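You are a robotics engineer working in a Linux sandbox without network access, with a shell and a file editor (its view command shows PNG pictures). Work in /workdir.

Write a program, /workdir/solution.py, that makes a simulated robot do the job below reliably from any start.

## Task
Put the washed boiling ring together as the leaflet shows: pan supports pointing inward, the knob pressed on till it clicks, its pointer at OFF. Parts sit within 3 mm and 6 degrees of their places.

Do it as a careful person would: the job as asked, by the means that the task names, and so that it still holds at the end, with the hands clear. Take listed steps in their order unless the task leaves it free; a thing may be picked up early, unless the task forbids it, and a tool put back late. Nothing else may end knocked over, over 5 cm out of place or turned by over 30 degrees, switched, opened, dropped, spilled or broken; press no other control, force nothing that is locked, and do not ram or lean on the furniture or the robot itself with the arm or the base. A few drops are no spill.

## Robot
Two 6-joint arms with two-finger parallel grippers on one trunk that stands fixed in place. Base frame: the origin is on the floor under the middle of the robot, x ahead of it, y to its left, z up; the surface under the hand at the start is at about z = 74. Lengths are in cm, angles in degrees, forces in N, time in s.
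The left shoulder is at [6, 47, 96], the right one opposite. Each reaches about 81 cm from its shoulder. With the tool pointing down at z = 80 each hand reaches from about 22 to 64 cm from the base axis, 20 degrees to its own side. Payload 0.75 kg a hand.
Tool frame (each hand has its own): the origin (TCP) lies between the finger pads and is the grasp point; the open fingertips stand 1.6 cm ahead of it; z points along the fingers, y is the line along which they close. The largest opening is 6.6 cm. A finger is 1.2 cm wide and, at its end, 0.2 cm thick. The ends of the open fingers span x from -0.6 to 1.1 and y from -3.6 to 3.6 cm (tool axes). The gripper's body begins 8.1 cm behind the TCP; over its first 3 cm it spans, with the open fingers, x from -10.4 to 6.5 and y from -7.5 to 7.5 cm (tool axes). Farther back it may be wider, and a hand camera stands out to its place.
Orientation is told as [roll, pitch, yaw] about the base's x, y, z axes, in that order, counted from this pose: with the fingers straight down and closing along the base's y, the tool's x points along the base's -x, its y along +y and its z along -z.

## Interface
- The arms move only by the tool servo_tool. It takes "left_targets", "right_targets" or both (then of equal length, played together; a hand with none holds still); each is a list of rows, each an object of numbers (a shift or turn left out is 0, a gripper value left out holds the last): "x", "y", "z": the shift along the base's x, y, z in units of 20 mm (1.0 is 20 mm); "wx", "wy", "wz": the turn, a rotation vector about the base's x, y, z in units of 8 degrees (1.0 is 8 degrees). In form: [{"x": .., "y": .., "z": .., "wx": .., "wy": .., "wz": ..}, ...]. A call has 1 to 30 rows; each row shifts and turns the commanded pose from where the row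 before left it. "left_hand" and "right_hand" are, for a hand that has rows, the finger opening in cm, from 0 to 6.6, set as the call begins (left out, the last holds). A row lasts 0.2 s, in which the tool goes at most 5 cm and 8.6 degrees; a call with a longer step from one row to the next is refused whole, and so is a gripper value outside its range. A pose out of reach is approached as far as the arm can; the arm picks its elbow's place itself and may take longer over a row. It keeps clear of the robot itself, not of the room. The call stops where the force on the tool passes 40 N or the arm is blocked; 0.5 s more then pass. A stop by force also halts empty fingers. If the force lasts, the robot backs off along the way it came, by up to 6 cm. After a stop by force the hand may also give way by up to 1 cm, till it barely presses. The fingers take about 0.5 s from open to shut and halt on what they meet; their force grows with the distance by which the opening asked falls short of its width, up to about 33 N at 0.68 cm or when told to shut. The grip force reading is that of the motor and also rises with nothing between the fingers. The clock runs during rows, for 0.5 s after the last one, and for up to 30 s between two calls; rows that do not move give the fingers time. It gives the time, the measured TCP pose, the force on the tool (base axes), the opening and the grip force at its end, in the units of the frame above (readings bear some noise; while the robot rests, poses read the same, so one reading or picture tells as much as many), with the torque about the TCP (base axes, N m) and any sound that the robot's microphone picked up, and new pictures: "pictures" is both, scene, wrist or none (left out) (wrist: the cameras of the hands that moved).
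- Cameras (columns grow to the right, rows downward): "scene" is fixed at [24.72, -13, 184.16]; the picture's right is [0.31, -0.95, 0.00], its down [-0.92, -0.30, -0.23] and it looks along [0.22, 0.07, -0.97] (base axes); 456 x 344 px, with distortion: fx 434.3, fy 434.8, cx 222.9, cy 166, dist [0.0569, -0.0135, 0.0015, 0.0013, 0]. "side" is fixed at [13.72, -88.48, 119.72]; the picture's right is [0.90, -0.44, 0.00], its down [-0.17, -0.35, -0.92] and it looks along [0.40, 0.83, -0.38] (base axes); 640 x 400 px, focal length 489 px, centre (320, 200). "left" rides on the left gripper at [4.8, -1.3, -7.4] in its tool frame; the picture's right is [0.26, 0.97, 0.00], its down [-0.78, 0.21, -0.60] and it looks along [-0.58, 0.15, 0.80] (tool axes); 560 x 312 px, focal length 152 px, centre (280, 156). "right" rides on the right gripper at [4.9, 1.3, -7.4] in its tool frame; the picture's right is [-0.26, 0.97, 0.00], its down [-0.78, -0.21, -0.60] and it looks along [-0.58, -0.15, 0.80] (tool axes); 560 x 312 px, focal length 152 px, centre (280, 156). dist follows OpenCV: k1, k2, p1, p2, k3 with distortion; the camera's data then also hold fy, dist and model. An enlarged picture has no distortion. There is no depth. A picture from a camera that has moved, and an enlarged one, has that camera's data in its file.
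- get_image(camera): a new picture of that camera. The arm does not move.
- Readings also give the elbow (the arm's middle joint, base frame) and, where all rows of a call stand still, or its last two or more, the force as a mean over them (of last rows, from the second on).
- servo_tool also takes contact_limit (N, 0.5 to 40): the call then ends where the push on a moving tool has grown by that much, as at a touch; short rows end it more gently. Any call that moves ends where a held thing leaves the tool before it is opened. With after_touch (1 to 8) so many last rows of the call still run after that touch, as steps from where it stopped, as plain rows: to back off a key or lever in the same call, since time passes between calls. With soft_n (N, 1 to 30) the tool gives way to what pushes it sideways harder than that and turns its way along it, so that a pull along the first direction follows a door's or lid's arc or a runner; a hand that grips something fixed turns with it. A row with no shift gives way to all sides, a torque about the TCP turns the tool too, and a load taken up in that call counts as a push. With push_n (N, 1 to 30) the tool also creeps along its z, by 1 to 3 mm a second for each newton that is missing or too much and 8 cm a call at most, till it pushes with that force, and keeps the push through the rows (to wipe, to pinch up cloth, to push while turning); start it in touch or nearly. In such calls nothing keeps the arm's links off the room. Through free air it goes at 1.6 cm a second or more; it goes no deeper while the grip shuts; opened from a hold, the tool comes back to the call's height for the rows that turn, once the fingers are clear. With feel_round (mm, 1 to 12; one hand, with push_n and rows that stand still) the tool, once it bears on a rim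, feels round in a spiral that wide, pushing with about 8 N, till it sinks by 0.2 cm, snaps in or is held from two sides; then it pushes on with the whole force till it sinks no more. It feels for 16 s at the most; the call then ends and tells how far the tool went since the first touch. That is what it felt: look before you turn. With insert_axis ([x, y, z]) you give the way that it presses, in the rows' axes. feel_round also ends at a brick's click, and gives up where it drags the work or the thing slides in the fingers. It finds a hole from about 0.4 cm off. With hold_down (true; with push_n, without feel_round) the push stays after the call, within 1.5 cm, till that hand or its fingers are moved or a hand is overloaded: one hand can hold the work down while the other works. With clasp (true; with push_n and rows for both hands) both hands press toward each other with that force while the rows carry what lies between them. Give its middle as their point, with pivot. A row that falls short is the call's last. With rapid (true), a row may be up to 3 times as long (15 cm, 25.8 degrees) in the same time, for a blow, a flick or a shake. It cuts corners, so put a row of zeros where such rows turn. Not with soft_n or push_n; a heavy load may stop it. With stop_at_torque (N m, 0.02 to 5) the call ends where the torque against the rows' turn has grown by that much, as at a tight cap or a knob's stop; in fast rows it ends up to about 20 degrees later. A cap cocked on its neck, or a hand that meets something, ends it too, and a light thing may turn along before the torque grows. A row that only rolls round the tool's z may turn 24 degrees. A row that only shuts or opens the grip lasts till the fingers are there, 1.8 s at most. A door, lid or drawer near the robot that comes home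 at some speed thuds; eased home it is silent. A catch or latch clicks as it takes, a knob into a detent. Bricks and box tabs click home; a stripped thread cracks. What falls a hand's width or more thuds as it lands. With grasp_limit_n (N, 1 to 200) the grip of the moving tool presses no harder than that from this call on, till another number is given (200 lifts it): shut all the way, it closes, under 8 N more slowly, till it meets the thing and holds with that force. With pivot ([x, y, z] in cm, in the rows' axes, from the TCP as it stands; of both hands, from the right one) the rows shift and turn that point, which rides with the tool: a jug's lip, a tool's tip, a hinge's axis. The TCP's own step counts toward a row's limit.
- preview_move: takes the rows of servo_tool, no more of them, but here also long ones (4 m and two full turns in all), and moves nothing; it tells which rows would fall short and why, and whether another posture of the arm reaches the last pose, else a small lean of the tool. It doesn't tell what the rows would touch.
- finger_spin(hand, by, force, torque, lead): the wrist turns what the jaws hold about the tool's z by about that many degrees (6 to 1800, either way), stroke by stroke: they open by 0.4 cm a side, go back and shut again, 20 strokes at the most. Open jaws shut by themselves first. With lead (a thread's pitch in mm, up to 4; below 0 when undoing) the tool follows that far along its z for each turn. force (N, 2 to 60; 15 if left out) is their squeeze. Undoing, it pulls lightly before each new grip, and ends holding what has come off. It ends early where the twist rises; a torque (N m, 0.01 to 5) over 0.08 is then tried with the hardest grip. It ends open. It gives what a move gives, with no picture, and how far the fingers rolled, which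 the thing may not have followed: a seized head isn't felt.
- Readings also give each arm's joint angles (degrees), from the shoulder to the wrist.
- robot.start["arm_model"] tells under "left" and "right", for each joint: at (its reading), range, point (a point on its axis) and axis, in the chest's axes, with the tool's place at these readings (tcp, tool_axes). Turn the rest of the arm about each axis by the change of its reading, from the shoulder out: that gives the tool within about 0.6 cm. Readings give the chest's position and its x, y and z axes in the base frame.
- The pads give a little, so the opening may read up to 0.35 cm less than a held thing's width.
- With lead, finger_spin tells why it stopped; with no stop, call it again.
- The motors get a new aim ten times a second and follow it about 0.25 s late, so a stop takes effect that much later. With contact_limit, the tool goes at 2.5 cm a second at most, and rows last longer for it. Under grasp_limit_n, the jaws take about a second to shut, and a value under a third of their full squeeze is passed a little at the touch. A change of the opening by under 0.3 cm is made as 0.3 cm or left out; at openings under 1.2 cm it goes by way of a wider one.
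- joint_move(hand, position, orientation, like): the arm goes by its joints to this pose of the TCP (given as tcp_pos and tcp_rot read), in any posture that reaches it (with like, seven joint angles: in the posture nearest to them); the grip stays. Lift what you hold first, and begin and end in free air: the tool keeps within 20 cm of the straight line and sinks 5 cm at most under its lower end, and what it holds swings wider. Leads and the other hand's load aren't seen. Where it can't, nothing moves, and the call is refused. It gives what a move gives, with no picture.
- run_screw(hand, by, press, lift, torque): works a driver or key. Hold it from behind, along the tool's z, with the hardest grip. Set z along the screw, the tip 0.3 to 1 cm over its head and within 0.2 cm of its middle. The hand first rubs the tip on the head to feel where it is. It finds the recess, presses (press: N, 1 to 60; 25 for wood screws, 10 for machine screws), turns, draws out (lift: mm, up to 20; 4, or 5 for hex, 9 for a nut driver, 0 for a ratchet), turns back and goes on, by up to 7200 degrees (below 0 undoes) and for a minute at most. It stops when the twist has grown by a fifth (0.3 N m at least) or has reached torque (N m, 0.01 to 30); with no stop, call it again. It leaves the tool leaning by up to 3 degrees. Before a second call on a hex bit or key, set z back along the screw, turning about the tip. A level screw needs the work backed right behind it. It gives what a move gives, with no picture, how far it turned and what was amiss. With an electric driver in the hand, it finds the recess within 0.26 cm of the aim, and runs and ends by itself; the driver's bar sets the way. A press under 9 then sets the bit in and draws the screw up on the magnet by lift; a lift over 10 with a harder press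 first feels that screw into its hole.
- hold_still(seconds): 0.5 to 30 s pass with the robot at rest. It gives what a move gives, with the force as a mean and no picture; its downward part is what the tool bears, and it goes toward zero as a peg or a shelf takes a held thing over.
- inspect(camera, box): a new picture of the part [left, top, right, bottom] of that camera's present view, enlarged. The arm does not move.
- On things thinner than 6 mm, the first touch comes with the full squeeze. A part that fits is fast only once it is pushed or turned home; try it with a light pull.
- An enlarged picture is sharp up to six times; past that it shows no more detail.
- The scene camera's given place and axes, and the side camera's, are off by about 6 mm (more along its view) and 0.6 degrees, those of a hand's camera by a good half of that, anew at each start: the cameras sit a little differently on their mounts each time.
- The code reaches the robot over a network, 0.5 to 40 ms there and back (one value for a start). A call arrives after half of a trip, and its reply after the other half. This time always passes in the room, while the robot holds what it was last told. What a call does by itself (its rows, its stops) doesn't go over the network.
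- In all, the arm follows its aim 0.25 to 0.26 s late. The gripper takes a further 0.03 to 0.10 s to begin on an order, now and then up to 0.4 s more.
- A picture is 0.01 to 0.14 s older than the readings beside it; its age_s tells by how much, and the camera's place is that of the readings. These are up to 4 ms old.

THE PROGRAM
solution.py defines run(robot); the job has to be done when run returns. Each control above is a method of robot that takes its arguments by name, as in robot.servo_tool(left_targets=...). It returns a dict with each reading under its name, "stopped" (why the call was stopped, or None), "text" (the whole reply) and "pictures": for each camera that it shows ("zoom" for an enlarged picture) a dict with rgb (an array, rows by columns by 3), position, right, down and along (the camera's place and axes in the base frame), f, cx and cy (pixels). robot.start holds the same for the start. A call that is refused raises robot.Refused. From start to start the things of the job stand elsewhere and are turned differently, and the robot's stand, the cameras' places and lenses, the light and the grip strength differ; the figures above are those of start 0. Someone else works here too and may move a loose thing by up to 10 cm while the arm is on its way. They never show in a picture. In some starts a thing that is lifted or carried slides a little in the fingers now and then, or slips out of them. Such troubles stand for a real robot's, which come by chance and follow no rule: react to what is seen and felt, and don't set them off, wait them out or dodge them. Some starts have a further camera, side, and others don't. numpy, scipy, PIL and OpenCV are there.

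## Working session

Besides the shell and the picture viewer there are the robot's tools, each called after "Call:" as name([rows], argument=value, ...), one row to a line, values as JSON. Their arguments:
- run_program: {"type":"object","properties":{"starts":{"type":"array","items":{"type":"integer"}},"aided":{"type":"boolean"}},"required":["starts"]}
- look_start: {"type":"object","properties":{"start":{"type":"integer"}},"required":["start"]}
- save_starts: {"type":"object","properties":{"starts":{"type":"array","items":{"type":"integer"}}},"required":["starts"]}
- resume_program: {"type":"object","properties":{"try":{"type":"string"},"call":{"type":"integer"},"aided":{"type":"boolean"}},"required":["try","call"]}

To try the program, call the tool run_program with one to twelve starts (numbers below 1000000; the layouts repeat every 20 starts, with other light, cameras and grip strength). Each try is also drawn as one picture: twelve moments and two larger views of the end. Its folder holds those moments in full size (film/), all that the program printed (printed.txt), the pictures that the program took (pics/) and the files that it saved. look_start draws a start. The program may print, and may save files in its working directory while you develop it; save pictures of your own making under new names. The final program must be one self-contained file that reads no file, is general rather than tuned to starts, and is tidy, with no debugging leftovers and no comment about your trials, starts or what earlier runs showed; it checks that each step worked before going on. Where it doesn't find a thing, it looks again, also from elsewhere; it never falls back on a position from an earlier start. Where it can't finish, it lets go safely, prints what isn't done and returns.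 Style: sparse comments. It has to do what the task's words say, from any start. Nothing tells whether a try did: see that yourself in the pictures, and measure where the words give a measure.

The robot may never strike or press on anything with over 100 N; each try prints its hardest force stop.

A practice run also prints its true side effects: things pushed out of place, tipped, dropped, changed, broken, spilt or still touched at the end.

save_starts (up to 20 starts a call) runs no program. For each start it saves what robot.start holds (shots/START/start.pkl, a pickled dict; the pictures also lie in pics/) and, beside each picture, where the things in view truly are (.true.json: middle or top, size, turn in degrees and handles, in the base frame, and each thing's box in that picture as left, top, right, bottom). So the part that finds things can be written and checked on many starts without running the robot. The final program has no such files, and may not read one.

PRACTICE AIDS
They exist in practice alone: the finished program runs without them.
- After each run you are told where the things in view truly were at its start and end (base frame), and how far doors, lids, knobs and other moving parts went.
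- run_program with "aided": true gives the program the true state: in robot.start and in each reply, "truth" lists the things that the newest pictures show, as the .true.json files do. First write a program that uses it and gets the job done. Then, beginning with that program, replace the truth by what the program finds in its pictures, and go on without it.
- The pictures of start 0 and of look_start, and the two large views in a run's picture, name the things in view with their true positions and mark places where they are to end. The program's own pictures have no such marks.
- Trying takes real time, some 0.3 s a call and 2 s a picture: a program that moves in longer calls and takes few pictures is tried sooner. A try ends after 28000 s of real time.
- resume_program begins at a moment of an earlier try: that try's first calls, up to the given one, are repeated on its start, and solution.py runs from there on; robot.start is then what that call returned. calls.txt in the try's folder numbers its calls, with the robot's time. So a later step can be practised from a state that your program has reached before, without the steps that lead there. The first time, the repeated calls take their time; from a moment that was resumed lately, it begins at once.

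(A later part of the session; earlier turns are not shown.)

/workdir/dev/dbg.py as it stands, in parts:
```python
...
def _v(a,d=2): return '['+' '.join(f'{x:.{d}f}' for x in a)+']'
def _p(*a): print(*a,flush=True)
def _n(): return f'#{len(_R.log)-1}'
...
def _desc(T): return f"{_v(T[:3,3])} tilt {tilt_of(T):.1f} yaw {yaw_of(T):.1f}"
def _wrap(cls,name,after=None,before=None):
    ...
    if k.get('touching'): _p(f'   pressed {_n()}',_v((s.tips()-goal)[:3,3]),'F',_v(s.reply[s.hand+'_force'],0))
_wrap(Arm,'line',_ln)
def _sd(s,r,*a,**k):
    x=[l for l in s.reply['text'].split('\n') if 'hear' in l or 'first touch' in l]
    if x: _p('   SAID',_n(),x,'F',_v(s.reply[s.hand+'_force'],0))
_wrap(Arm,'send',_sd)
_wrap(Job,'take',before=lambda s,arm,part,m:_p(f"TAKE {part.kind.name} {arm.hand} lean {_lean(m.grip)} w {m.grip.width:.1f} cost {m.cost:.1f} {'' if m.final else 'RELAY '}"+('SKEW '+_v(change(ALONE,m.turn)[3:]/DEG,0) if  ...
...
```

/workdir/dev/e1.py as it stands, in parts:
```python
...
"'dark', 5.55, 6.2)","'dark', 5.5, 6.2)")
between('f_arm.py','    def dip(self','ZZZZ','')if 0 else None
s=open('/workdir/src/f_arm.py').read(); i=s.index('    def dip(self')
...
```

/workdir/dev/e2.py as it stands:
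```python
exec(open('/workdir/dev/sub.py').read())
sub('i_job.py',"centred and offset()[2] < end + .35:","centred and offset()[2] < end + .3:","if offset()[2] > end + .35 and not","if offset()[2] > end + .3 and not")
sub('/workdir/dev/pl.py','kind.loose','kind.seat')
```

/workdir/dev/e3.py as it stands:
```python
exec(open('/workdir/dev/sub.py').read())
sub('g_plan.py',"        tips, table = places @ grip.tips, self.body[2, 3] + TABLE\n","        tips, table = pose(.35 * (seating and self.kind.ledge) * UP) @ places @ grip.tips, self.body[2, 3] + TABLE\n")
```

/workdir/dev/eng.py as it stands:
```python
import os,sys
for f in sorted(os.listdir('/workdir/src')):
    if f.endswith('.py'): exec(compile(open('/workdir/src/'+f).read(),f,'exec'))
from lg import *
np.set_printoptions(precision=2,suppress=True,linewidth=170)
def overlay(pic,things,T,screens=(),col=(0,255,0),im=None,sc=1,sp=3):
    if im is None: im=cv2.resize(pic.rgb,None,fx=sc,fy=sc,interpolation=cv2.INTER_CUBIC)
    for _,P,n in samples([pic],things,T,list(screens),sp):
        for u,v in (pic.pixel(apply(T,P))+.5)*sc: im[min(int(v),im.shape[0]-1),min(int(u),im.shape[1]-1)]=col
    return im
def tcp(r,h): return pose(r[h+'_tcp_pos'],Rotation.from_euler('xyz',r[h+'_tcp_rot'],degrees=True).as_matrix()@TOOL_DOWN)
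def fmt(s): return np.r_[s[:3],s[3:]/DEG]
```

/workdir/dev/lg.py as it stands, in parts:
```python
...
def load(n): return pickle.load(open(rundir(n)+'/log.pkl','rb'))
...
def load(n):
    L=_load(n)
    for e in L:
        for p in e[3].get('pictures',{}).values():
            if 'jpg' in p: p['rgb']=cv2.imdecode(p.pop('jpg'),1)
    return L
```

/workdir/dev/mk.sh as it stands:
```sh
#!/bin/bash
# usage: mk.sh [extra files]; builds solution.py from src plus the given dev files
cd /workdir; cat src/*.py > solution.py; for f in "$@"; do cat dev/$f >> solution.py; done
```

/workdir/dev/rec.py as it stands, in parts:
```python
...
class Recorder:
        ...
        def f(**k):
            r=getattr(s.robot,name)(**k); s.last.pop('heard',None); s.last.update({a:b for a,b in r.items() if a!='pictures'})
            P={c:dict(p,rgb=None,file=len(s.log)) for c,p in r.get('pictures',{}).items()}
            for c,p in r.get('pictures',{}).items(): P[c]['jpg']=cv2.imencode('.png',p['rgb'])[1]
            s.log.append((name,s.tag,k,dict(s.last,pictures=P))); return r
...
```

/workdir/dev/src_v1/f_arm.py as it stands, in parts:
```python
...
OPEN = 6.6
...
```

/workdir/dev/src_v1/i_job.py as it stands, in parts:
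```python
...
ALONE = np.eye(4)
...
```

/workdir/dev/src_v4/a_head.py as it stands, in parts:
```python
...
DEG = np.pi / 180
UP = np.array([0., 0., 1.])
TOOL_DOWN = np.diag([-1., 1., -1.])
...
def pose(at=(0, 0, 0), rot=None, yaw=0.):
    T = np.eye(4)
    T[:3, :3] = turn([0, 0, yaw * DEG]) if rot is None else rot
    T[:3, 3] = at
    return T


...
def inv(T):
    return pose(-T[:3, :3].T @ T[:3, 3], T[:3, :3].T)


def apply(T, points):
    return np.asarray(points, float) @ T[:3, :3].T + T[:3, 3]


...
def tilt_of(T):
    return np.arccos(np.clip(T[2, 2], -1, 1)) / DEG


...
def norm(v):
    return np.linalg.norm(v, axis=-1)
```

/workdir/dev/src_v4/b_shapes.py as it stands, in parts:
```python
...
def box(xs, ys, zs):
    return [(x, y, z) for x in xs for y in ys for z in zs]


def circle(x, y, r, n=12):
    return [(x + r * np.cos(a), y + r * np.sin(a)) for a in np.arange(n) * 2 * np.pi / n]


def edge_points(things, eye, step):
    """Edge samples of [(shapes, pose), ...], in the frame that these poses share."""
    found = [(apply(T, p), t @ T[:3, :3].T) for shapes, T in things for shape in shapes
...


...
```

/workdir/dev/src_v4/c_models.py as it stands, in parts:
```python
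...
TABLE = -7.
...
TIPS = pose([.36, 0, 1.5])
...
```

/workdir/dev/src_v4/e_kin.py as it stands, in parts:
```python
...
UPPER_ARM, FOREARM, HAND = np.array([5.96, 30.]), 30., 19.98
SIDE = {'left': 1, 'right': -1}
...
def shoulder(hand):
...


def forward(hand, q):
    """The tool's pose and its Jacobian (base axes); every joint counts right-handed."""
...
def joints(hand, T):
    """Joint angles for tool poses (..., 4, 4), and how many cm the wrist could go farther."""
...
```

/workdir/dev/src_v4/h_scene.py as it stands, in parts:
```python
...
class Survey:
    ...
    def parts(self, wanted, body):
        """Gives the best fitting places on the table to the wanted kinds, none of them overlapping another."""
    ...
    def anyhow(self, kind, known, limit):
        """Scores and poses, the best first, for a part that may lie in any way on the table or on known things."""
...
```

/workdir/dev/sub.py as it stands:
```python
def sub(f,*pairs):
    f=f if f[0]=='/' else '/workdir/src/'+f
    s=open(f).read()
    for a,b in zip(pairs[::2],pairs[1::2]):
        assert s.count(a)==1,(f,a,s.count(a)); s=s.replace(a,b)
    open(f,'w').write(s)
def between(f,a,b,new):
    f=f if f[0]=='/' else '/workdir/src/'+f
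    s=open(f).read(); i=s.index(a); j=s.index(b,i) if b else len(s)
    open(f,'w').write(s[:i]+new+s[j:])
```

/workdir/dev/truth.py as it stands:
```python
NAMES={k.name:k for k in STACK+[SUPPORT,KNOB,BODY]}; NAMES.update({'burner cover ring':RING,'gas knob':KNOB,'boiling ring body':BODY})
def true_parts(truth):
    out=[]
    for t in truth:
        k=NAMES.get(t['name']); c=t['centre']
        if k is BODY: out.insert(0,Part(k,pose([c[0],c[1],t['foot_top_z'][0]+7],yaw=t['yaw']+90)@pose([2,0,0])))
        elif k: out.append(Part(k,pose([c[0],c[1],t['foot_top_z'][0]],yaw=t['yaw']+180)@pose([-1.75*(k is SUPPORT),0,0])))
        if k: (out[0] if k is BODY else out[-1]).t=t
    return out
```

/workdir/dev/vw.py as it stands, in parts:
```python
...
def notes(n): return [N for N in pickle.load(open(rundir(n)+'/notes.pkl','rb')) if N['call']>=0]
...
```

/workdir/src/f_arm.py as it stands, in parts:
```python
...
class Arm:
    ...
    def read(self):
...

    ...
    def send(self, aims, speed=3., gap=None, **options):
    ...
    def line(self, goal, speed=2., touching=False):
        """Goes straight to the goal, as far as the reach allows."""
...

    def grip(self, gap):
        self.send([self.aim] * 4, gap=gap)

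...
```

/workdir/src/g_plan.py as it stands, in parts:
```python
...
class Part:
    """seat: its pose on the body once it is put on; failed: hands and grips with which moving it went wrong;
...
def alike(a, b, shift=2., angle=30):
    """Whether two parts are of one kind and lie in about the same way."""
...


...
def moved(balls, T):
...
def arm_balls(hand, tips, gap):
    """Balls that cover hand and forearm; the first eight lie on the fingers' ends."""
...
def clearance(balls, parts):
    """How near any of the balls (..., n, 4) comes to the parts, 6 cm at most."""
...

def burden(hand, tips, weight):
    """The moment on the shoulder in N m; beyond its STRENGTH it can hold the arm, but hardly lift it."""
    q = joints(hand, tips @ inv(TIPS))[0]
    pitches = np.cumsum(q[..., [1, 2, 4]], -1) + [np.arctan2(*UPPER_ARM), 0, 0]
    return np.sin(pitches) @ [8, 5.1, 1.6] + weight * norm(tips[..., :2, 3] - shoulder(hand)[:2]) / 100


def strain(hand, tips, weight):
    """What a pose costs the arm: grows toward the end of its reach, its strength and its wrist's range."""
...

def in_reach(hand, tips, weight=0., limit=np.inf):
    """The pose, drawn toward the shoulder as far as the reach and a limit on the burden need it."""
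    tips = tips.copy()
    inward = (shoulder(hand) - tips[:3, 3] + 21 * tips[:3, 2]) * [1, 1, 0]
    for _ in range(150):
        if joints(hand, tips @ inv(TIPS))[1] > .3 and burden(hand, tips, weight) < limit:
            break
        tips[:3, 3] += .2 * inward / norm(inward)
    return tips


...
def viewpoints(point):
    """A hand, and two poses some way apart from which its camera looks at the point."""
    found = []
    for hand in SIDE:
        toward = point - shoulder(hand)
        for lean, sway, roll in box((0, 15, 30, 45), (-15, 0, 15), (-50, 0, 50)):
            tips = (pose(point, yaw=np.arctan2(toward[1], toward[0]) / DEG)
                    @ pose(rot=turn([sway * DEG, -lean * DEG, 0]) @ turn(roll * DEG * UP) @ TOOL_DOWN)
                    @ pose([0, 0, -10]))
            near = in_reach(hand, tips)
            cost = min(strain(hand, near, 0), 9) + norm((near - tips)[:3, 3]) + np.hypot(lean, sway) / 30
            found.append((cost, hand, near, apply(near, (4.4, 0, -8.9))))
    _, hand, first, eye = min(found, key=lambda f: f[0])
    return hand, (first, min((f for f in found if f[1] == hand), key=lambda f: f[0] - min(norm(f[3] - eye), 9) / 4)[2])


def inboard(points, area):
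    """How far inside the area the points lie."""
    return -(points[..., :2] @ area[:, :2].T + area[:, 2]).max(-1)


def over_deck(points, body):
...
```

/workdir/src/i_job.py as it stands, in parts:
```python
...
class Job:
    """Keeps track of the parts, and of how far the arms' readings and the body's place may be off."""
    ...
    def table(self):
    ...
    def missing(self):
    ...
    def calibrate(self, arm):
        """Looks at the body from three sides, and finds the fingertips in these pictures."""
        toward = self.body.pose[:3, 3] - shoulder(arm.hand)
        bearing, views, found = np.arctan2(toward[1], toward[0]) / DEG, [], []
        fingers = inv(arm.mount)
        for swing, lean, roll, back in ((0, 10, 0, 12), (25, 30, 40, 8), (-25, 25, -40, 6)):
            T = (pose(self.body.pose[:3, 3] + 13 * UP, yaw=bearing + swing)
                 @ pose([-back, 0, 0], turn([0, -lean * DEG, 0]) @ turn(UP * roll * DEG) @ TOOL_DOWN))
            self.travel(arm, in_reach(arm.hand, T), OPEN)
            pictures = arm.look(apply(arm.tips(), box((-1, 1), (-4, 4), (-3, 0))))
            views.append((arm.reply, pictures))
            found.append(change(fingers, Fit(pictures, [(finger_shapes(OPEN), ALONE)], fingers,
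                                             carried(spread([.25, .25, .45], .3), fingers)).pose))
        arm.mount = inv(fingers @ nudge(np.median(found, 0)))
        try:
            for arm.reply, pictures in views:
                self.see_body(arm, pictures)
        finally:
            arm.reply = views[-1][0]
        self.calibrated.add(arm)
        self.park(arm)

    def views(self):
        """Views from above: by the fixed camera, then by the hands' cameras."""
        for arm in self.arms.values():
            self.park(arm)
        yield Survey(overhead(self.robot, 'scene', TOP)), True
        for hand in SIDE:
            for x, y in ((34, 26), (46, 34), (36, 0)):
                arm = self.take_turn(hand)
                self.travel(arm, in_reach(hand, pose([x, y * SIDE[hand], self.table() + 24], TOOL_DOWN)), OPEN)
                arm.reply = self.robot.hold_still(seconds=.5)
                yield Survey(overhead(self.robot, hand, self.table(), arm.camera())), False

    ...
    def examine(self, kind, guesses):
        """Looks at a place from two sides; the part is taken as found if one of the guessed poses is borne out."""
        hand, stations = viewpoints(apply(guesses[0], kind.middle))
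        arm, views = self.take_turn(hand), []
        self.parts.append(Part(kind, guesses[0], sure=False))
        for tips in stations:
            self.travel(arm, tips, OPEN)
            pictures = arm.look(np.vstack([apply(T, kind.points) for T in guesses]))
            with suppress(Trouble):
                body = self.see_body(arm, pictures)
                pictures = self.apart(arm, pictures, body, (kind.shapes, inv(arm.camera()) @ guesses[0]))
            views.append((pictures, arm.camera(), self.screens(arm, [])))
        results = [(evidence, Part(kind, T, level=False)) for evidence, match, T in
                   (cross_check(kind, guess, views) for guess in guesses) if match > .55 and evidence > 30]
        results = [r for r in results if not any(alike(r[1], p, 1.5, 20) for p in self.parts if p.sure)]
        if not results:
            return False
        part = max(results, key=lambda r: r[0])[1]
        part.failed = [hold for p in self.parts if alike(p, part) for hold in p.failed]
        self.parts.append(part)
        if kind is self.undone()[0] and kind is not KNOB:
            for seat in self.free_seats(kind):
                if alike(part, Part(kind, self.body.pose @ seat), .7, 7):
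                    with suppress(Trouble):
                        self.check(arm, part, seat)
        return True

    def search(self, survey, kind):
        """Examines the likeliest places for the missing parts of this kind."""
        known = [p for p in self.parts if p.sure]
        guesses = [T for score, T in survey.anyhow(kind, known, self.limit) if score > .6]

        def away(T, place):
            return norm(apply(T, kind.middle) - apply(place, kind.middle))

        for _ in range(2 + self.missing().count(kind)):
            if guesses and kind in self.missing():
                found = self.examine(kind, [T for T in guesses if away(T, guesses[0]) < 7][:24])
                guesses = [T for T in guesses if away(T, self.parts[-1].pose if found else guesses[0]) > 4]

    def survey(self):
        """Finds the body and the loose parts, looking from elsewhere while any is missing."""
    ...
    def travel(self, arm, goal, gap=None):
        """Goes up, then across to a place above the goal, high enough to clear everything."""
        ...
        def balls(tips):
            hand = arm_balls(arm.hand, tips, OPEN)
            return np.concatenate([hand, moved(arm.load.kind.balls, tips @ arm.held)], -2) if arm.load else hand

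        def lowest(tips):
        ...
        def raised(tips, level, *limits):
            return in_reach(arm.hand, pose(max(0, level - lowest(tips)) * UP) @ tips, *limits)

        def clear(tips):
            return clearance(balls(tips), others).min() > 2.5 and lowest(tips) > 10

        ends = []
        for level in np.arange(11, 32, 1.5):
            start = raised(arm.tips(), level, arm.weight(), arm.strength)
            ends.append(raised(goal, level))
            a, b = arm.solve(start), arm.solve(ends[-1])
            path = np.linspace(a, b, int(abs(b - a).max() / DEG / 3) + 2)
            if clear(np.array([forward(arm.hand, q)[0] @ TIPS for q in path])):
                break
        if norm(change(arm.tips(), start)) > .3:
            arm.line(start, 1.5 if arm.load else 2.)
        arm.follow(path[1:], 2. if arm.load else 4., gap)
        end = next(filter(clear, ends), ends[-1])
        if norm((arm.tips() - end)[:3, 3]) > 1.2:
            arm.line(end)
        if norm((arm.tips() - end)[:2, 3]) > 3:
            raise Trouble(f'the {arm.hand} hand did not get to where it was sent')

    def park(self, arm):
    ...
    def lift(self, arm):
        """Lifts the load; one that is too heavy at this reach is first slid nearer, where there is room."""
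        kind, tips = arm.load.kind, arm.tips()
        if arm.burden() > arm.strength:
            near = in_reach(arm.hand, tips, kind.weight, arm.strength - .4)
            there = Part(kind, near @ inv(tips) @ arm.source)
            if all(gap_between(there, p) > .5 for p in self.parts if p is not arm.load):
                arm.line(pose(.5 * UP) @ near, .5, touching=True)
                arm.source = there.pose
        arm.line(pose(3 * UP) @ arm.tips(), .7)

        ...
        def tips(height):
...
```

View /workdir/v/a.png

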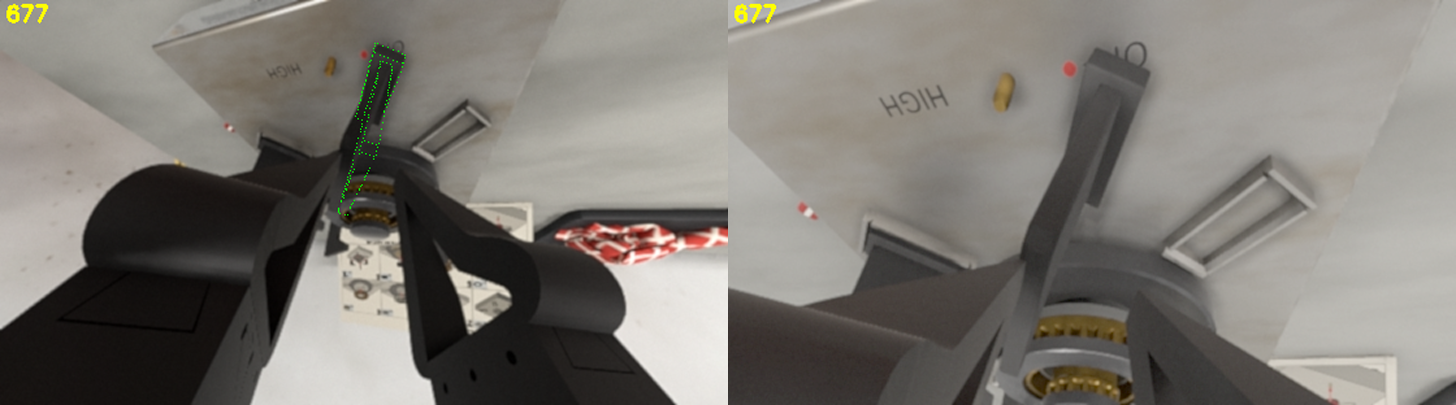

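```bash
cd /workdir; python - <<'E'
exec(open('/workdir/dev/sub.py').read())
sub('g_plan.py','''def in_reach(hand, tips, weight=0., limit=np.inf):
    """The pose, drawn toward the shoulder as far as the reach and a limit on the burden need it."""''',
'''def in_reach(hand, tips, spare=.3, weight=0., limit=np.inf):
    """The pose, drawn toward the shoulder till the arm has reach to spare and its burden is under the limit."""''',
'''[1] > .3 and burden(hand, tips, weight) < limit:''','''[1] > spare and burden(hand, tips, weight) < limit:''',
'''    """A hand, and two poses some way apart from which its camera looks at the point."""''','''    """A hand, and three poses some way apart from which its camera looks at the point."""''',
'''box((0, 15, 30, 45), (-15, 0, 15), (-50, 0, 50)):''','''box((0, 15, 30, 45), (-20, 0, 20), (-50, 0, 50)):''',
'''            near = in_reach(hand, tips)
''','''            near = in_reach(hand, tips, 2)
''','''    _, hand, first, eye = min(found, key=lambda f: f[0])
    return hand, (first, min((f for f in found if f[1] == hand), key=lambda f: f[0] - min(norm(f[3] - eye), 9) / 4)[2])
''','''    chosen = [min(found, key=lambda f: f[0])]
    found = [f for f in found if f[1] == chosen[0][1]]
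    for _ in range(2):
        chosen.append(min(found, key=lambda f: f[0] - min(9, *(norm(f[3] - c[3]) for c in chosen)) / 3))
    return chosen[0][1], [c[2] for c in chosen]
''','''def burden(hand, tips, weight):''','''def borne(part, others, table):
    """Whether the part could stay as it is: it leans on other things, or the table bears it under its middle."""
    points = apply(part.pose, edge_points([(part.kind.shapes, ALONE)], 99 * UP, lambda _: .5)[0])
    low = points[:, 2].min()
    if abs(low - table) > .9:
        return low > table and clearance(np.pad(points, ((0, 0), (0, 1))), others) < 1
    feet = (points[points[:, 2] < low + .7] - apply(part.pose, part.kind.middle))[:, :2]
    return ((feet @ np.transpose(circle(0, 0, 1, 24))).max(0).min() > -1
            or clearance(np.pad(points, ((0, 0), (0, 1))), others) < 1)


def burden(hand, tips, weight):''')
sub('i_job.py','''            hand = arm_balls(arm.hand, tips, OPEN)
            return np.concatenate([hand, moved(arm.load.kind.balls, tips @ arm.held)], -2) if arm.load else hand
''','''            load = [moved(arm.load.kind.balls, tips @ arm.held)] if arm.load else []
            return np.concatenate([arm_balls(arm.hand, tips, wide) for wide in (1, OPEN)] + load, -2)
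''','''pose(max(0, level - lowest(tips)) * UP) @ tips, *limits)''','''pose(max(0, level - lowest(tips)) * UP) @ tips, 1.5, *limits)''',
'''            return clearance(balls(tips), others).min() > 2.5 and lowest(tips) > 10

        ends = []
        for level in np.arange(11, 32, 1.5):''','''            return clearance(balls(tips), others).min() > 3 and lowest(tips) > 10

        ends = []
        for level in np.arange(11.6, 32, 1.5):''',
'''            arm.line(start, 1.5 if arm.load else 2.)
''','''            arm.line(start, 1.5 if arm.load else 2.)
        arm.unlock()
''',
'''            self.travel(arm, in_reach(arm.hand, T), OPEN)''','''            self.travel(arm, in_reach(arm.hand, T, 2), OPEN)''',
'''self.travel(arm, in_reach(hand, pose([x, y * SIDE[hand], self.table() + 24], TOOL_DOWN)), OPEN)''','''self.travel(arm, pose([x, y * SIDE[hand], self.table() + 24], TOOL_DOWN), OPEN)''',
'''in_reach(arm.hand, tips, kind.weight, arm.strength - .4)''','''in_reach(arm.hand, tips, weight=kind.weight, limit=arm.strength - .4)''',
'''"""Looks at a place from two sides;''','''"""Looks at a place from three sides;''',
'''        results = [r for r in results if not any(alike(r[1], p, 1.5, 20) for p in self.parts if p.sure)]
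''','''        known = [p for p in self.parts if p.sure]
        results = [(evidence, part) for evidence, part in results
                   if borne(part, known, self.table()) and not any(alike(part, p, 1.5, 20) for p in known)]
''')
between('i_job.py','''        """Examines the likeliest places for the missing parts of this kind."""''','''        for _ in range(2 + self.missing()''','''        """Examines the likeliest places: near where such a part was lost, else upright among the other parts."""
        known = [p for p in self.parts if p.sure]
        lost = [p for p in self.parts if p.kind is kind and not p.sure]

        def away(T, place):
            return norm(apply(T, kind.middle) - apply(place, kind.middle))

        def promise(guess):
            score, T = guess
            return score - min(away(T, p.pose) for p in lost or known) / 80 - .25 * (not lost and tilt_of(T) > 10)

        guesses = [T for score, T in sorted(survey.anyhow(kind, known, self.limit), key=promise)[::-1] if score > .6]
''')
sub('f_arm.py','''    def grip(self, gap):''','''    def unlock(self):
        """An elbow that has gone through its straight line only comes back by a move of the joints."""
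        like = list(self.reply[self.hand + '_joint angles'])
        if like[3] < 12:
            like[3], tool = 45., in_reach(self.hand, pose(5 * UP) @ self.tips(), 4) @ inv(TIPS)
            rot = Rotation.from_matrix(tool[:3, :3] @ TOOL_DOWN).as_euler('xyz', degrees=True)
            self.reply = self.robot.joint_move(hand=self.hand, position=tool[:3, 3].tolist(),
                                               orientation=rot.tolist(), like=like)
            self.aim = self.read() + self.bias

    def grip(self, gap):''')
E
grep -n 'in_reach(' src/*.py | cut -c1-150; python - <<'E'
import sys; sys.path.insert(0,'/workdir/dev')
from lg import *
L=load('039_start18'); print(list(L[44][3].keys()))
E
cat dev/rec.py; cat dev/fs.py | head -30
```

```text
src/f_arm.py:127:        self.follow([self.solve(in_reach(self.hand, start @ nudge(step * (i + 1) / count))) for i in range(count)],
src/f_arm.py:134:            like[3], tool = 45., in_reach(self.hand, pose(5 * UP) @ self.tips(), 4) @ inv(TIPS)
src/g_plan.py:102:def in_reach(hand, tips, spare=.3, weight=0., limit=np.inf):
src/g_plan.py:128:            near = in_reach(hand, tips, 2)
src/i_job.py:142:            self.travel(arm, in_reach(arm.hand, T, 2), OPEN)
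src/i_job.py:274:            return in_reach(arm.hand, pose(max(0, level - lowest(tips)) * UP) @ tips, 1.5, *limits)
src/i_job.py:347:            near = in_reach(arm.hand, tips, weight=kind.weight, limit=arm.strength - .4)
['stopped', 'text', 'time', 'left_tcp_pos', 'left_tcp_rot', 'left_force', 'left_wrist_torque', 'left_finger_gap', 'left_grip_force', 'left_joint angles', 'left_elbow', 'right_tcp_pos', 'right_tcp_rot', 'right_force', 'right_wrist_torque', 'right_finger_gap', 'right_grip_force', 'right_joint angles', 'right_elbow', 'chest position', 'chest axes', 'truth', 'pictures', 'arm_model', 'taken', "left joints allow a turn about the tool's z of", "right joints allow a turn about the tool's z of", '2.09 times; it has an f, cx and cy of its own', '2.08 times; it has an f, cx and cy of its own', '2.10 times; it has an f, cx and cy of its own', 'left_mean force', 'right_mean force', '2.81 times; it has an f, cx and cy of its own', '2.83 times; it has an f, cx and cy of its own', '2.84 times; it has an f, cx and cy of its own']

import pickle as _pk, time as _tm
np.set_printoptions(precision=2,suppress=True,linewidth=170)
class Recorder:
    """records all calls"""
    def __init__(s,robot):
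        s.robot=robot; s.start=robot.start; s.Refused=robot.Refused; s.last=dict(robot.start); s.tag=''; s.log=[('start','',{},robot.start)]; s.notes=[]
    def __getattr__(s,name):
        def f(**k):
            r=getattr(s.robot,name)(**k); s.last.pop('heard',None); s.last.update({a:b for a,b in r.items() if a!='pictures'})
            P={c:dict(p,rgb=None,file=len(s.log)) for c,p in r.get('pictures',{}).items()}
            for c,p in r.get('pictures',{}).items(): P[c]['jpg']=cv2.imencode('.png',p['rgb'])[1]
            s.log.append((name,s.tag,k,dict(s.last,pictures=P))); return r
        return f
    def dump(s): _pk.dump(s.log,open('log.pkl','wb')); _pk.dump(s.notes,open('notes.pkl','wb'))
from eng import *
import sys,time
exec(open('truth.py').read())
D=pickle.load(open('drops.pkl','rb'))
def setup(i):
    d=D[i]; st=d['state']; known=[Part(NAMES[n],T) for n,T,_ in st['parts'] if n!='junk']
    for p,(n,T,s) in zip(known,[x for x in st['parts'] if x[0]!='junk']): p.seat=s
    S=Survey(Picture(d['over'])); S.correct(known[0].pose@inv(st['body_in_scene']))
    return d,S,known,NAMES[d['kind']]
def err(d,kind,T): return norm(apply(T,kind.middle)-d['truth']['centre']),tilt_of(T)-d['truth']['tilt']
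if __name__=='__main__':
  for i in map(int,sys.argv[1:]):
    d,S,known,kind=setup(i); t0=time.time(); H=S.fallen(kind,known,d['state']['area'],known[0].pose[2,3]-7)
    pickle.dump(H,open(f'/tmp/H{i}.pkl','wb')); E=[err(d,kind,T) for _,T in H]
    good=[j for j,e in enumerate(E) if e[0]<2.5 and abs(e[1])<15]; near=[j for j,e in enumerate(E) if e[0]<6]
    print(i,kind.name[-7:],d['truth']['tilt'],'top',f'{H[0][0]:.2f} {E[0][0]:.1f} {E[0][1]:.0f}','| near',near[:1],'good',[(j,round(float(H[j][0]),2),round(float(E[j][0]),1),round(float(E[j][1]))) for j in good[:2]],f'{time.time()-t0:.0f}s',flush=True)
```

```bash
cd /workdir; python - <<'E'
exec(open('/workdir/dev/sub.py').read())
between('g_plan.py','''            cost = min(strain(hand, near, 0), 9)''','''def inboard(''','''            cost = min(strain(hand, near, 0), 9) + norm((near - tips)[:3, 3]) + np.hypot(lean, sway) / 30
            found.append((cost, hand, near, apply(near, (4.4, 0, -8.9)) - point))
    stations = []
    for _ in range(3):
        _, hand, tips, ray = min(found, key=lambda f: f[0] - min(norm(f[3]), 8) / 3)
        found = [(*f[:3], f[3] - ray * (ray @ f[3]) / (ray @ ray + 1e-9)) for f in found if f[1] == hand]
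        stations.append(tips)
    return hand, stations


''')
sub('g_plan.py','''    """A hand, and three poses some way apart from which its camera looks at the point."""''','''    """A hand, and three poses from which its camera looks at the point, their lines of sight not in one plane."""''')
between('g_plan.py','''    low = points[:, 2].min()
''','''def burden(''','''    low = points[:, 2].min()
    feet = (points[points[:, 2] < low + .7] - apply(part.pose, part.kind.middle))[:, :2]
    stands = low < table + .9 and (feet @ np.transpose(circle(0, 0, 1, 24))).max(0).min() > -1
    return low > table - .9 and (stands or clearance(np.pad(points, ((0, 0), (0, 1))), others) < 1)


''')
E
cd dev; python - <<'E'
from eng import *
import glob
exec(open('truth.py').read())
for d in sorted(glob.glob('/workdir/runs/03[5-9]*')):
    NS=pickle.load(open(d+'/notes.pkl','rb')); seen=set()
    for N in NS:
        if 'state' not in N: continue
        s=pickle.loads(N['state']); P=[Part(NAMES[n],T) for n,T,_ in s['parts']]
        for p,f in zip(P,s.get('flags',[])):
            key=(p.kind.name,tuple((p.pose[:2,3]/2).round()),round(tilt_of(p.pose)/20))
            if f[0] and not f[1] and key not in seen:
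                seen.add(key); ok=borne(p,[q for q in P if q is not p],P[0].pose[2,3]+TABLE)
                if not ok or tilt_of(p.pose)>10: print(d[-11:],N['at'],p.kind.name,p.pose[:3,3],round(tilt_of(p.pose)),ok)
for pt in ([40,-30,76],[68,35,76],[50,0,84],[30,20,75]):
    h,S=viewpoints(np.array(pt,float)); print(pt,h,[(apply(T,(4.4,0,-8.9))-pt).round(0) for T in S],[round(float(strain(h,T,0)),1) for T in S])
E
```

```text
036_start11 375 cover ring [49.98 -5.16 77.8 ] 45 True
036_start11 472 small flame crown [50.74 13.9  86.28] 24 True
036_start11 742 pan support [ 55.01 -15.36  74.69] 95 True
037_start13 404 small flame crown [33.96 25.59 76.14] 85 True
037_start13 633 pan support [ 42.95 -33.3   75.39] 95 True
037_start13 633 pan support [ 33.58 -32.48  75.01] 92 True
037_start13 665 pan support [ 49.08 -31.74  75.3 ] 96 True
037_start13 702 pan support [ 56.52 -34.66  76.29] 65 True
037_start13 795 pan support [ 53.5  -22.73  76.22] 65 True
039_start19 53 pan support [74.3  43.11 75.83] 39 False
039_start19 471 pan support [75.63 42.92 74.99] 33 False
[40, -30, 76] right [array([-4., -2., 19.]), array([-7.,  7., 17.]), array([-12.,  -3.,  15.])] [0.0, 0.1, 0.1]
[68, 35, 76] left [array([-9.,  2., 17.]), array([-5., 11., 15.]), array([-12.,   8.,  13.])] [0.1, 0.2, 0.0]
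[50, 0, 84] left [array([-9., 10., 14.]), array([-1., 15., 13.]), array([-7., 15.,  9.])] [0.0, 0.1, 0.2]
[30, 20, 75] left [array([-3.,  3., 19.]), array([ 5.,  9., 17.]), array([-6., 11., 15.])] [0.0, 0.1, 0.1]
```

```bash
cd /workdir; cat > dev/x12.py <<'E'
def _main(R):
    J=Job(R); a=J.arms['right']; print('Looking',a.reply['right_joint angles'],_desc(a.tips())); a.unlock(); print('Looking',a.reply['right_joint angles'],_desc(a.tips()))
    J.park(a); print('Looking',a.reply['right_joint angles'],_desc(a.tips()))
E
dev/mk.sh rec.py truth.py dbg.py x12.py; sed -n '44,46p' runs/039_start18/calls.txt | cut -c1-150
```

```text
44 84.3 s servo_tool
45 85.3 s hold_still
46 85.3 s get_image
```

Call:
resume_program(try="039_start18", call=45, aided=true)

```text
start 18: the program ran to its end; ended at 94 s after 6 calls; force stops 1, the hardest at 42 N; side effects: none; picture: runs/040_start18/film.png
truly, at the start (base frame, cm): boiling ring body middle [45.5, 15.5, 78.5], turned -90.0 degrees; pan support middle [27.6, -12.9, 78.1], turned -84.0 degrees; pan support middle [37.2, -16.0, 78.1], turned -96.0 degrees; pan support middle [49.6, -16.5, 78.1], turned -98.0 degrees; pan support middle [65.0, -4.7, 78.1], turned -90.0 degrees; drip dish middle [39.3, 40.4, 74.9], turned -90.0 degrees; burner head middle [55.6, 38.5, 76.5], turned -80.0 degrees; large flame crown middle [35.7, -4.8, 75.1], turned -90.0 degrees; burner cover ring middle [56.5, -5.0, 74.4], turned -90.0 degrees; small flame crown middle [67.1, 39.6, 75.7], turned 108.0 degrees; burner cap middle [60.8, 54.0, 74.8], turned -66.0 degrees; gas knob middle [45.8, -3.5, 75.1], turned -143.0 degrees
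truly, at the end (base frame, cm): boiling ring body middle [45.5, 15.5, 78.5], turned -90.0 degrees; pan support middle [27.6, -12.9, 78.1], turned -84.0 degrees; pan support middle [37.2, -16.0, 78.1], turned -96.0 degrees; pan support middle [49.6, -16.5, 78.1], turned -98.0 degrees; pan support middle [65.0, -4.7, 78.1], turned -90.0 degrees; drip dish middle [39.3, 40.4, 74.9], turned -90.0 degrees; burner head middle [55.6, 38.5, 76.5], turned -80.0 degrees; large flame crown middle [35.7, -4.8, 75.1], turned -90.0 degrees; burner cover ring middle [56.5, -5.0, 74.4], turned -90.0 degrees; small flame crown middle [67.1, 39.6, 75.7], turned 108.0 degrees; burner cap middle [60.8, 54.0, 74.8], turned -66.0 degrees; gas knob middle [45.8, -3.5, 75.1], turned -143.0 degrees
Looking [62.3, 66.7, 0.0, 2.0, -12.1, 90.7, 68.2] [39.97 8.75 93.57] tilt 156.2 yaw 169.2
Looking [62.3, 65.2, 0.0, 2.0, -12.2, 98.4, 67.7] [38.70 6.36 94.41] tilt 161.3 yaw 169.9
Traceback (most recent call last):
```

```bash
cd /workdir; tail -4 runs/040_start18/dbg.txt | cut -c1-250; cd dev; python - <<'E'
from eng import *
L=load('040_start18')
for i,e in enumerate(L):
    if e[0] in('joint_move','servo_tool'): print(i,e[0],{k:v for k,v in e[2].items() if 'targets' not in k},[l for l in e[3]['text'].split('\n') if not l.startswith(('left','chest'))])
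print(L[0][3]['arm_model']['right']['joints'] if 'joints' in L[0][3]['arm_model']['right'] else L[0][3]['arm_model']['right'])
E
```

```text
  File "solution.py", line 703, in send
    raise Trouble(f"the {self.hand} arm stopped: {self.reply['stopped']}")
<run_path>.Trouble: the right arm stopped: stopped in row 25 (right hand): the force on the tool passed its limit at 42 N (the readings are from after the stop); the commanded pose is now the measured one

3 joint_move {'hand': 'right', 'position': [37.02266484282228, 3.046293008828472, 100.05], 'orientation': [15.599999999999996, -18.2, -10.800000000000002], 'like': [62.3, 66.7, 0.0, 45.0, -12.1, 90.7, 68.2]} ['time: 86.6', 'right_tcp_pos: [38.59, 6.12, 95.93]', 'right_tcp_rot: [9.6, -16.1, -10.1]', 'right_force: [0.7, -0.3, -5.5]', 'right_wrist_torque: [0.14, -0.07, 0.02]', 'right_finger_gap: 6.6', 'right_grip_force: 0.1', 'right_joint angles: [62.3, 65.2, 0.0, 2.0, -12.2, 98.4, 67.7]', 'right_elbow: [19.81, -20.72, 103.18]']
4 servo_tool {} ['time: 87.8', 'right_tcp_pos: [38.58, 6.11, 96.0]', 'right_tcp_rot: [9.6, -16.1, -10.1]', 'right_force: [-0.1, -1.0, -5.8]', 'right_wrist_torque: [0.16, -0.1, 0.0]', 'right_finger_gap: 6.6', 'right_grip_force: 0.1', 'right_joint angles: [62.3, 65.1, 0.0, 1.9, -12.2, 98.4, 67.7]', 'right_elbow: [19.81, -20.72, 103.18]', "right joints allow a turn about the tool's z of: [100.0, -240.0]"]
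5 joint_move {'hand': 'right', 'position': [35.72388763386013, 0.6070351489417658, 101.0], 'orientation': [9.600000000000003, -16.100000000000005, -10.099999999999998], 'like': [62.3, 65.1, 0.0, 45.0, -12.2, 98.4, 67.7]} ['time: 88.7', 'right_tcp_pos: [37.39, 4.03, 97.54]', 'right_tcp_rot: [4.7, -14.2, -9.5]', 'right_force: [0.2, -0.5, -5.2]', 'right_wrist_torque: [0.14, -0.05, 0.0]', 'right_finger_gap: 6.6', 'right_grip_force: 0.0', 'right_joint angles: [62.3, 63.2, 0.0, 1.9, -12.3, 105.5, 66.9]', 'right_elbow: [19.71, -20.91, 104.19]']
6 servo_tool {} ['time: 94.2', 'right_tcp_pos: [50.66, -23.99, 110.61]', 'right_tcp_rot: [-6.6, -5.9, -6.0]', 'right_force: [11.3, 5.4, 6.8]', 'right_wrist_torque: [0.78, -1.56, 0.26]', 'right_finger_gap: 6.6', 'right_grip_force: 0.1', 'right_joint angles: [30.7, 45.2, 0.0, 9.4, -10.6, 124.2, 30.9]', 'right_elbow: [27.9, -34.0, 112.91]', "right joints allow a turn about the tool's z of: [140.0, -200.0]", 'stops so far: 1, the hardest at 42 N', 'stopped in row 25 (right hand): the force on the tool passed its limit at 42 N (the readings are from after the stop); the commanded pose is now the measured one']
{'at': [58.11, 49.69, 0.0, 25.7, 0.05, 105.66, 57.8], 'range': [[-175.0, 175.0], [-104.0, 70.0], [0.0, 0.0], [2.0, 178.0], [-175.0, 175.0], [-105.0, 126.0], [-175.0, 175.0]], 'point': [[6.0, -47.0, -4.81], [6.0, -47.0, 0.0], [6.0, -47.0, 0.0], [20.12, -24.3, 14.87], [30.34, -7.87, 19.91], [35.45, 0.34, 22.43], [35.34, 0.19, 11.96]], 'axis': [[0.0, 0.0, 1.0], [-0.8491, 0.5282, 0.0], [0.0, 0.0, 0.0], [-0.8491, 0.5282, 0.0], [0.5112, 0.8216, 0.2522], [-0.8492, 0.528, 0.0009], [-0.0105, -0.0151, -0.9998]], 'slides': [False, False, False, False, False, False, False], 'tcp': [35.25, 0.04, 2.46], 'tool_axes': [[-0.9999, -0.0049, 0.0097], [-0.005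, 0.9999, -0.015], [-0.0097, -0.0151, -0.9998]]}
```

```bash
cd /workdir/dev; python - <<'E'
import pickle,glob
for d in sorted(glob.glob('/workdir/runs/0[23][0-9]*'))[-34:]:
    try: L=pickle.load(open(d+'/log.pkl','rb'))
    except Exception: continue
    q=sorted((e[3][h+'_joint angles'][3],i) for i,e in enumerate(L) if e[0]=='servo_tool' for h in('left','right') if h+'_targets' in e[2])
    if len(L)>300: print(d[-11:],[x for x in q if x[1]>60][:1],[x for x in q if x[1]<=60][:1],end=' | ')
E
cd /workdir; python - <<'E'
exec(open('/workdir/dev/sub.py').read())
between('f_arm.py','''    def unlock(self):''','''    def grip(self, gap):''','''    def unlock(self):
        """An elbow that has gone through its straight line comes back if the arm is stretched and the wrist bent."""
        for _ in range(4):
            if self.reply[self.hand + '_joint angles'][3] < 14:
                self.aim = self.read()
                tool = forward(self.hand, self.aim)[0]
                out = tool[:3, 3] - HAND * tool[:3, 2] - shoulder(self.hand)
                rows = [dict(zip('xyz', (out / norm(out) / 8).tolist()))] * 6
                self.robot.servo_tool(**{self.hand + '_targets': rows})
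                self.send([self.aim + np.array([0, -a / 2, a, 0, 10 - a / 2, 0]) * DEG for a in (0, 10, 20, 30)], .5)
                self.aim = self.read() + self.bias

''')
E
dev/mk.sh rec.py truth.py dbg.py x12.py
```

```text
/023_start1 [(24.7, 279)] [(25.0, 40)] | /023_start2 [(36.8, 415)] [(49.7, 38)] | /023_start3 [(37.4, 174)] [(53.5, 38)] | /023_start4 [(32.0, 464)] [(57.7, 42)] | /023_start5 [(33.5, 165)] [(52.1, 38)] | /025_start1 [(25.0, 589)] [(24.6, 40)] | 025_start12 [(26.5, 537)] [(23.7, 33)] | 025_start16 [(40.8, 154)] [(20.4, 40)] | /025_start7 [(22.7, 396)] [(21.8, 40)] | 031_start16 [(23.6, 506)] [(19.7, 40)] | /031_start6 [(35.8, 543)] [(50.3, 39)] | /031_start8 [(29.4, 585)] [(72.9, 40)] | /031_start9 [(20.8, 891)] [(23.7, 32)] | 032_start10 [(40.7, 390)] [(43.4, 39)] | 033_start14 [(55.4, 114)] [(69.8, 43)] | 033_start15 [(39.7, 234)] [(27.9, 25)] | 033_start17 [(37.1, 228)] [(60.0, 39)] | 033_start18 [(37.8, 221)] [(21.1, 33)] | 35_start110 [(41.7, 287)] [(42.8, 39)] | 036_start11 [(26.3, 722)] [(26.4, 40)] | 037_start13 [(44.9, 288)] [(54.9, 38)] | 038_start14 [(35.4, 693)] [(69.8, 45)] | 039_start15 [(25.9, 386)] [(25.4, 17)] | 039_start17 [(34.3, 563)] [(60.3, 41)] | 039_start18 [(30.2, 719)] [(2.0, 44)] | 039_start19 [(21.1, 531)] [(30.7, 23)] | 
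```

Call:
resume_program(try="039_start18", call=45, aided=true)

```text
start 18: the program ran to its end; ended at 107 s after 10 calls; force stops 0; side effects: none; picture: runs/041_start18/film.png
truly, at the start (base frame, cm): boiling ring body middle [45.5, 15.5, 78.5], turned -90.0 degrees; pan support middle [27.6, -12.9, 78.1], turned -84.0 degrees; pan support middle [37.2, -16.0, 78.1], turned -96.0 degrees; pan support middle [49.6, -16.5, 78.1], turned -98.0 degrees; pan support middle [65.0, -4.7, 78.1], turned -90.0 degrees; drip dish middle [39.3, 40.4, 74.9], turned -90.0 degrees; burner head middle [55.6, 38.5, 76.5], turned -80.0 degrees; large flame crown middle [35.7, -4.8, 75.1], turned -90.0 degrees; burner cover ring middle [56.5, -5.0, 74.4], turned -90.0 degrees; small flame crown middle [67.1, 39.6, 75.7], turned 108.0 degrees; burner cap middle [60.8, 54.0, 74.8], turned -66.0 degrees; gas knob middle [45.8, -3.5, 75.1], turned -143.0 degrees
truly, at the end (base frame, cm): boiling ring body middle [45.5, 15.5, 78.5], turned -90.0 degrees; pan support middle [27.6, -12.9, 78.1], turned -84.0 degrees; pan support middle [37.2, -16.0, 78.1], turned -96.0 degrees; pan support middle [49.6, -16.5, 78.1], turned -98.0 degrees; pan support middle [65.0, -4.7, 78.1], turned -90.0 degrees; drip dish middle [39.3, 40.4, 74.9], turned -90.0 degrees; burner head middle [55.6, 38.5, 76.5], turned -80.0 degrees; large flame crown middle [35.7, -4.8, 75.1], turned -90.0 degrees; burner cover ring middle [56.5, -5.0, 74.4], turned -90.0 degrees; small flame crown middle [67.1, 39.6, 75.7], turned 108.0 degrees; burner cap middle [60.8, 54.0, 74.8], turned -66.0 degrees; gas knob middle [45.8, -3.5, 75.1], turned -143.0 degrees
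Looking [62.3, 66.7, 0.0, 2.0, -12.1, 90.7, 68.2] [39.97 8.75 93.57] tilt 156.2 yaw 169.2
Traceback (most recent call last):
```

```bash
cd /workdir; tail -2 runs/041_start18/dbg.txt | cut -c1-250; cd dev; python - <<'E'
from eng import *
L=load('041_start18')
for i,e in enumerate(L):
    if e[0] in('joint_move','servo_tool'): print(i,e[3]['right_joint angles'],e[3]['right_tcp_pos'],[l[:150] for l in e[3]['text'].split('\n') if not l.startswith(('left','chest','right_','time','right joints'))])
E
```

```text
<run_path>.Trouble: the right arm stopped: stopped in row 16 (right hand): the arm was blocked; the commanded pose is now the measured one

3 [62.4, 64.9, 0.0, 8.9, -12.1, 86.4, 69.1] [39.95, 8.74, 93.33] ['right hand out of reach, approached as far as the arm can: row 5 (row 5: the arm is stretched; short by 0.5 cm and 0.0 degrees)']
4 [62.5, 66.5, 0.0, 1.9, -12.3, 102.1, 66.8] [37.85, 5.07, 94.26] []
5 [62.5, 66.5, 0.0, 1.9, -12.1, 103.0, 65.6] [37.63, 4.87, 94.19] []
6 [62.5, 66.6, 0.0, 1.8, -12.4, 112.7, 64.9] [35.95, 1.92, 93.96] []
7 [62.5, 66.6, 0.0, 1.7, -12.4, 112.7, 64.9] [35.95, 1.92, 93.95] []
8 [62.5, 66.6, 0.0, 1.7, -12.7, 121.6, 62.1] [34.36, -0.67, 94.21] []
9 [62.5, 66.7, 0.0, 1.7, -12.7, 121.6, 62.1] [34.36, -0.67, 94.19] []
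10 [62.2, 67.7, 0.0, 1.7, -15.6, 126.7, 55.4] [34.21, -2.66, 93.8] ['stops so far: 1', 'stopped in row 16 (right hand): the arm was blocked; the commanded pose is now the measured one']
```

```bash
cd /workdir; python - <<'E'
exec(open('/workdir/dev/sub.py').read())
between('f_arm.py','''    def unlock(self):''','''    def grip(self, gap):''','')
sub('i_job.py','''        arm.unlock()
''','')
sub('/workdir/dev/dbg.py','''_wrap(Arm,'line',_ln)''','''_wrap(Arm,'line',_ln)
def _fo(s,r,path,speed=3.,*a,**k):
    e=(s.tips()-forward(s.hand,path[-1])[0]@TIPS)[:3,3]
    if len(path)>12 and norm(e)>1.5: _p(f'   far miss {_n()} {s.hand}',_v(e,1))
_wrap(Arm,'follow',_fo)''')
E
dev/mk.sh rec.py truth.py dbg.py; python -c "import solution"; awk 'length>120{print FILENAME": "FNR}' src/*
```

```text
(no output)
```

Call:
run_program(starts=[19,18,9], aided=true)

```text
start 19: the program ran to its end; ended at 1034 s after 704 calls; force stops 0; side effects: none; picture: runs/042_start19/film.png
truly, at the start (base frame, cm): boiling ring body middle [46.9, -8.7, 78.5], turned -92.0 degrees; pan support middle [34.7, -41.1, 78.1], turned -116.0 degrees; pan support middle [42.6, -41.7, 78.1], turned -95.0 degrees; pan support middle [46.8, -36.9, 78.1], turned -89.0 degrees; pan support middle [70.2, -35.5, 78.1], turned -117.0 degrees; drip dish middle [37.0, 19.0, 74.9], turned -167.0 degrees; burner head middle [54.2, 14.3, 76.5], turned -90.0 degrees; large flame crown middle [37.8, -29.7, 75.1], turned -91.0 degrees; burner cover ring middle [58.2, -34.6, 74.4], turned -126.0 degrees; small flame crown middle [66.1, 23.6, 75.7], turned 172.0 degrees; burner cap middle [64.1, 9.4, 74.8], turned 175.0 degrees; gas knob middle [46.6, -25.8, 75.1], turned -178.0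 degrees
truly, at the end (base frame, cm): boiling ring body middle [46.9, -8.7, 78.5], turned -92.0 degrees; pan support middle [55.7, -16.1, 85.1], turned -46.0 degrees; pan support middle [41.6, -15.6, 85.1], turned -138.0 degrees; pan support middle [56.1, -2.0, 85.1], turned 43.0 degrees; pan support middle [42.1, -1.5, 85.1], turned 133.0 degrees; drip dish middle [48.9, -8.7, 81.9], turned -63.0 degrees; burner head middle [49.0, -8.9, 83.9], turned -48.0 degrees; large flame crown middle [48.9, -8.9, 84.9], turned -90.0 degrees; burner cover ring middle [48.9, -8.9, 85.8], turned -124.0 degrees; small flame crown middle [48.9, -8.9, 85.5], turned 112.0 degrees; burner cap middle [48.8, -8.9, 87.4], turned 174.0 degrees; gas knob middle [33.2, -8.2, 82.1], turned -93.0 degrees
The boiling ring is put together.
 cpu 150

start 18: the program ran to its end; ended at 1085 s after 755 calls; force stops 0; side effects: none; picture: runs/042_start18/film.png
truly, at the start (base frame, cm): boiling ring body middle [45.5, 15.5, 78.5], turned -90.0 degrees; pan support middle [27.6, -12.9, 78.1], turned -84.0 degrees; pan support middle [37.2, -16.0, 78.1], turned -96.0 degrees; pan support middle [49.6, -16.5, 78.1], turned -98.0 degrees; pan support middle [65.0, -4.7, 78.1], turned -90.0 degrees; drip dish middle [39.3, 40.4, 74.9], turned -90.0 degrees; burner head middle [55.6, 38.5, 76.5], turned -80.0 degrees; large flame crown middle [35.7, -4.8, 75.1], turned -90.0 degrees; burner cover ring middle [56.5, -5.0, 74.4], turned -90.0 degrees; small flame crown middle [67.1, 39.6, 75.7], turned 108.0 degrees; burner cap middle [60.8, 54.0, 74.8], turned -66.0 degrees; gas knob middle [45.8, -3.5, 75.1], turned -143.0 degrees
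truly, at the end (base frame, cm): boiling ring body middle [45.5, 15.5, 78.5], turned -90.0 degrees; pan support middle [54.6, 8.5, 85.1], turned -45.0 degrees; pan support middle [54.5, 22.6, 85.1], turned 46.0 degrees; pan support middle [40.5, 8.4, 85.1], turned -135.0 degrees; pan support middle [40.4, 22.5, 85.1], turned 135.0 degrees; drip dish middle [47.6, 15.4, 81.9], turned -67.0 degrees; burner head middle [47.5, 15.6, 83.9], turned -111.0 degrees; large flame crown middle [47.4, 15.6, 84.9], turned -2.0 degrees; burner cover ring middle [47.4, 15.6, 85.8], turned -89.0 degrees; small flame crown middle [47.5, 15.6, 85.5], turned 78.0 degrees; burner cap middle [47.6, 15.6, 87.4], turned -116.0 degrees; gas knob middle [31.8, 15.5, 82.1], turned -90.0 degrees
Looking again: the right arm stopped: stopped in row 9 (right hand): the held thing left the tool; the command
The boiling ring is put together.
 cpu 128

start 9: the program ran to its end; ended at 1350 s after 869 calls; force stops 0; side effects: none; picture: runs/042_start9/film.png
truly, at the start (base frame, cm): boiling ring body middle [48.9, 11.4, 78.5], turned -94.0 degrees; pan support middle [33.3, -21.7, 78.1], turned -84.0 degrees; pan support middle [43.7, -21.1, 78.1], turned -80.0 degrees; pan support middle [50.4, -21.4, 78.1], turned -104.0 degrees; pan support middle [65.2, -19.8, 78.1], turned -98.0 degrees; drip dish middle [34.4, 44.1, 74.9], turned 170.0 degrees; burner head middle [53.9, 33.2, 76.5], turned -4.0 degrees; large flame crown middle [35.7, -9.8, 75.1], turned -90.0 degrees; burner cover ring middle [56.5, -10.0, 74.4], turned -90.0 degrees; small flame crown middle [54.3, 45.0, 75.7], turned -150.0 degrees; burner cap middle [68.3, 48.1, 74.8], turned -33.0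 degrees; gas knob middle [45.2, -10.9, 75.1], turned -75.0 degrees
truly, at the end (base frame, cm): boiling ring body middle [48.9, 11.4, 78.5], turned -94.0 degrees; pan support middle [58.4, 17.7, 85.1], turned 41.0 degrees; pan support middle [43.4, 4.7, 85.1], turned -139.0 degrees; pan support middle [57.3, 3.7, 85.1], turned -49.0 degrees; pan support middle [44.4, 18.8, 85.1], turned 131.0 degrees; drip dish middle [50.9, 11.1, 81.9], turned -141.0 degrees; burner head middle [50.9, 11.2, 83.9], turned -17.0 degrees; large flame crown middle [51.0, 11.3, 84.9], turned -84.0 degrees; burner cover ring middle [51.0, 11.3, 85.8], turned -44.0 degrees; small flame crown middle [51.0, 11.2, 85.5], turned 161.0 degrees; burner cap middle [51.0, 11.2, 87.4], turned -78.0 degrees; gas knob middle [35.2, 12.3, 82.1], turned -94.0 degrees
Looking again: the right arm stopped: stopped in row 10 (right hand): the held thing left the tool; the comman
The boiling ring is put together.
 cpu 218
```

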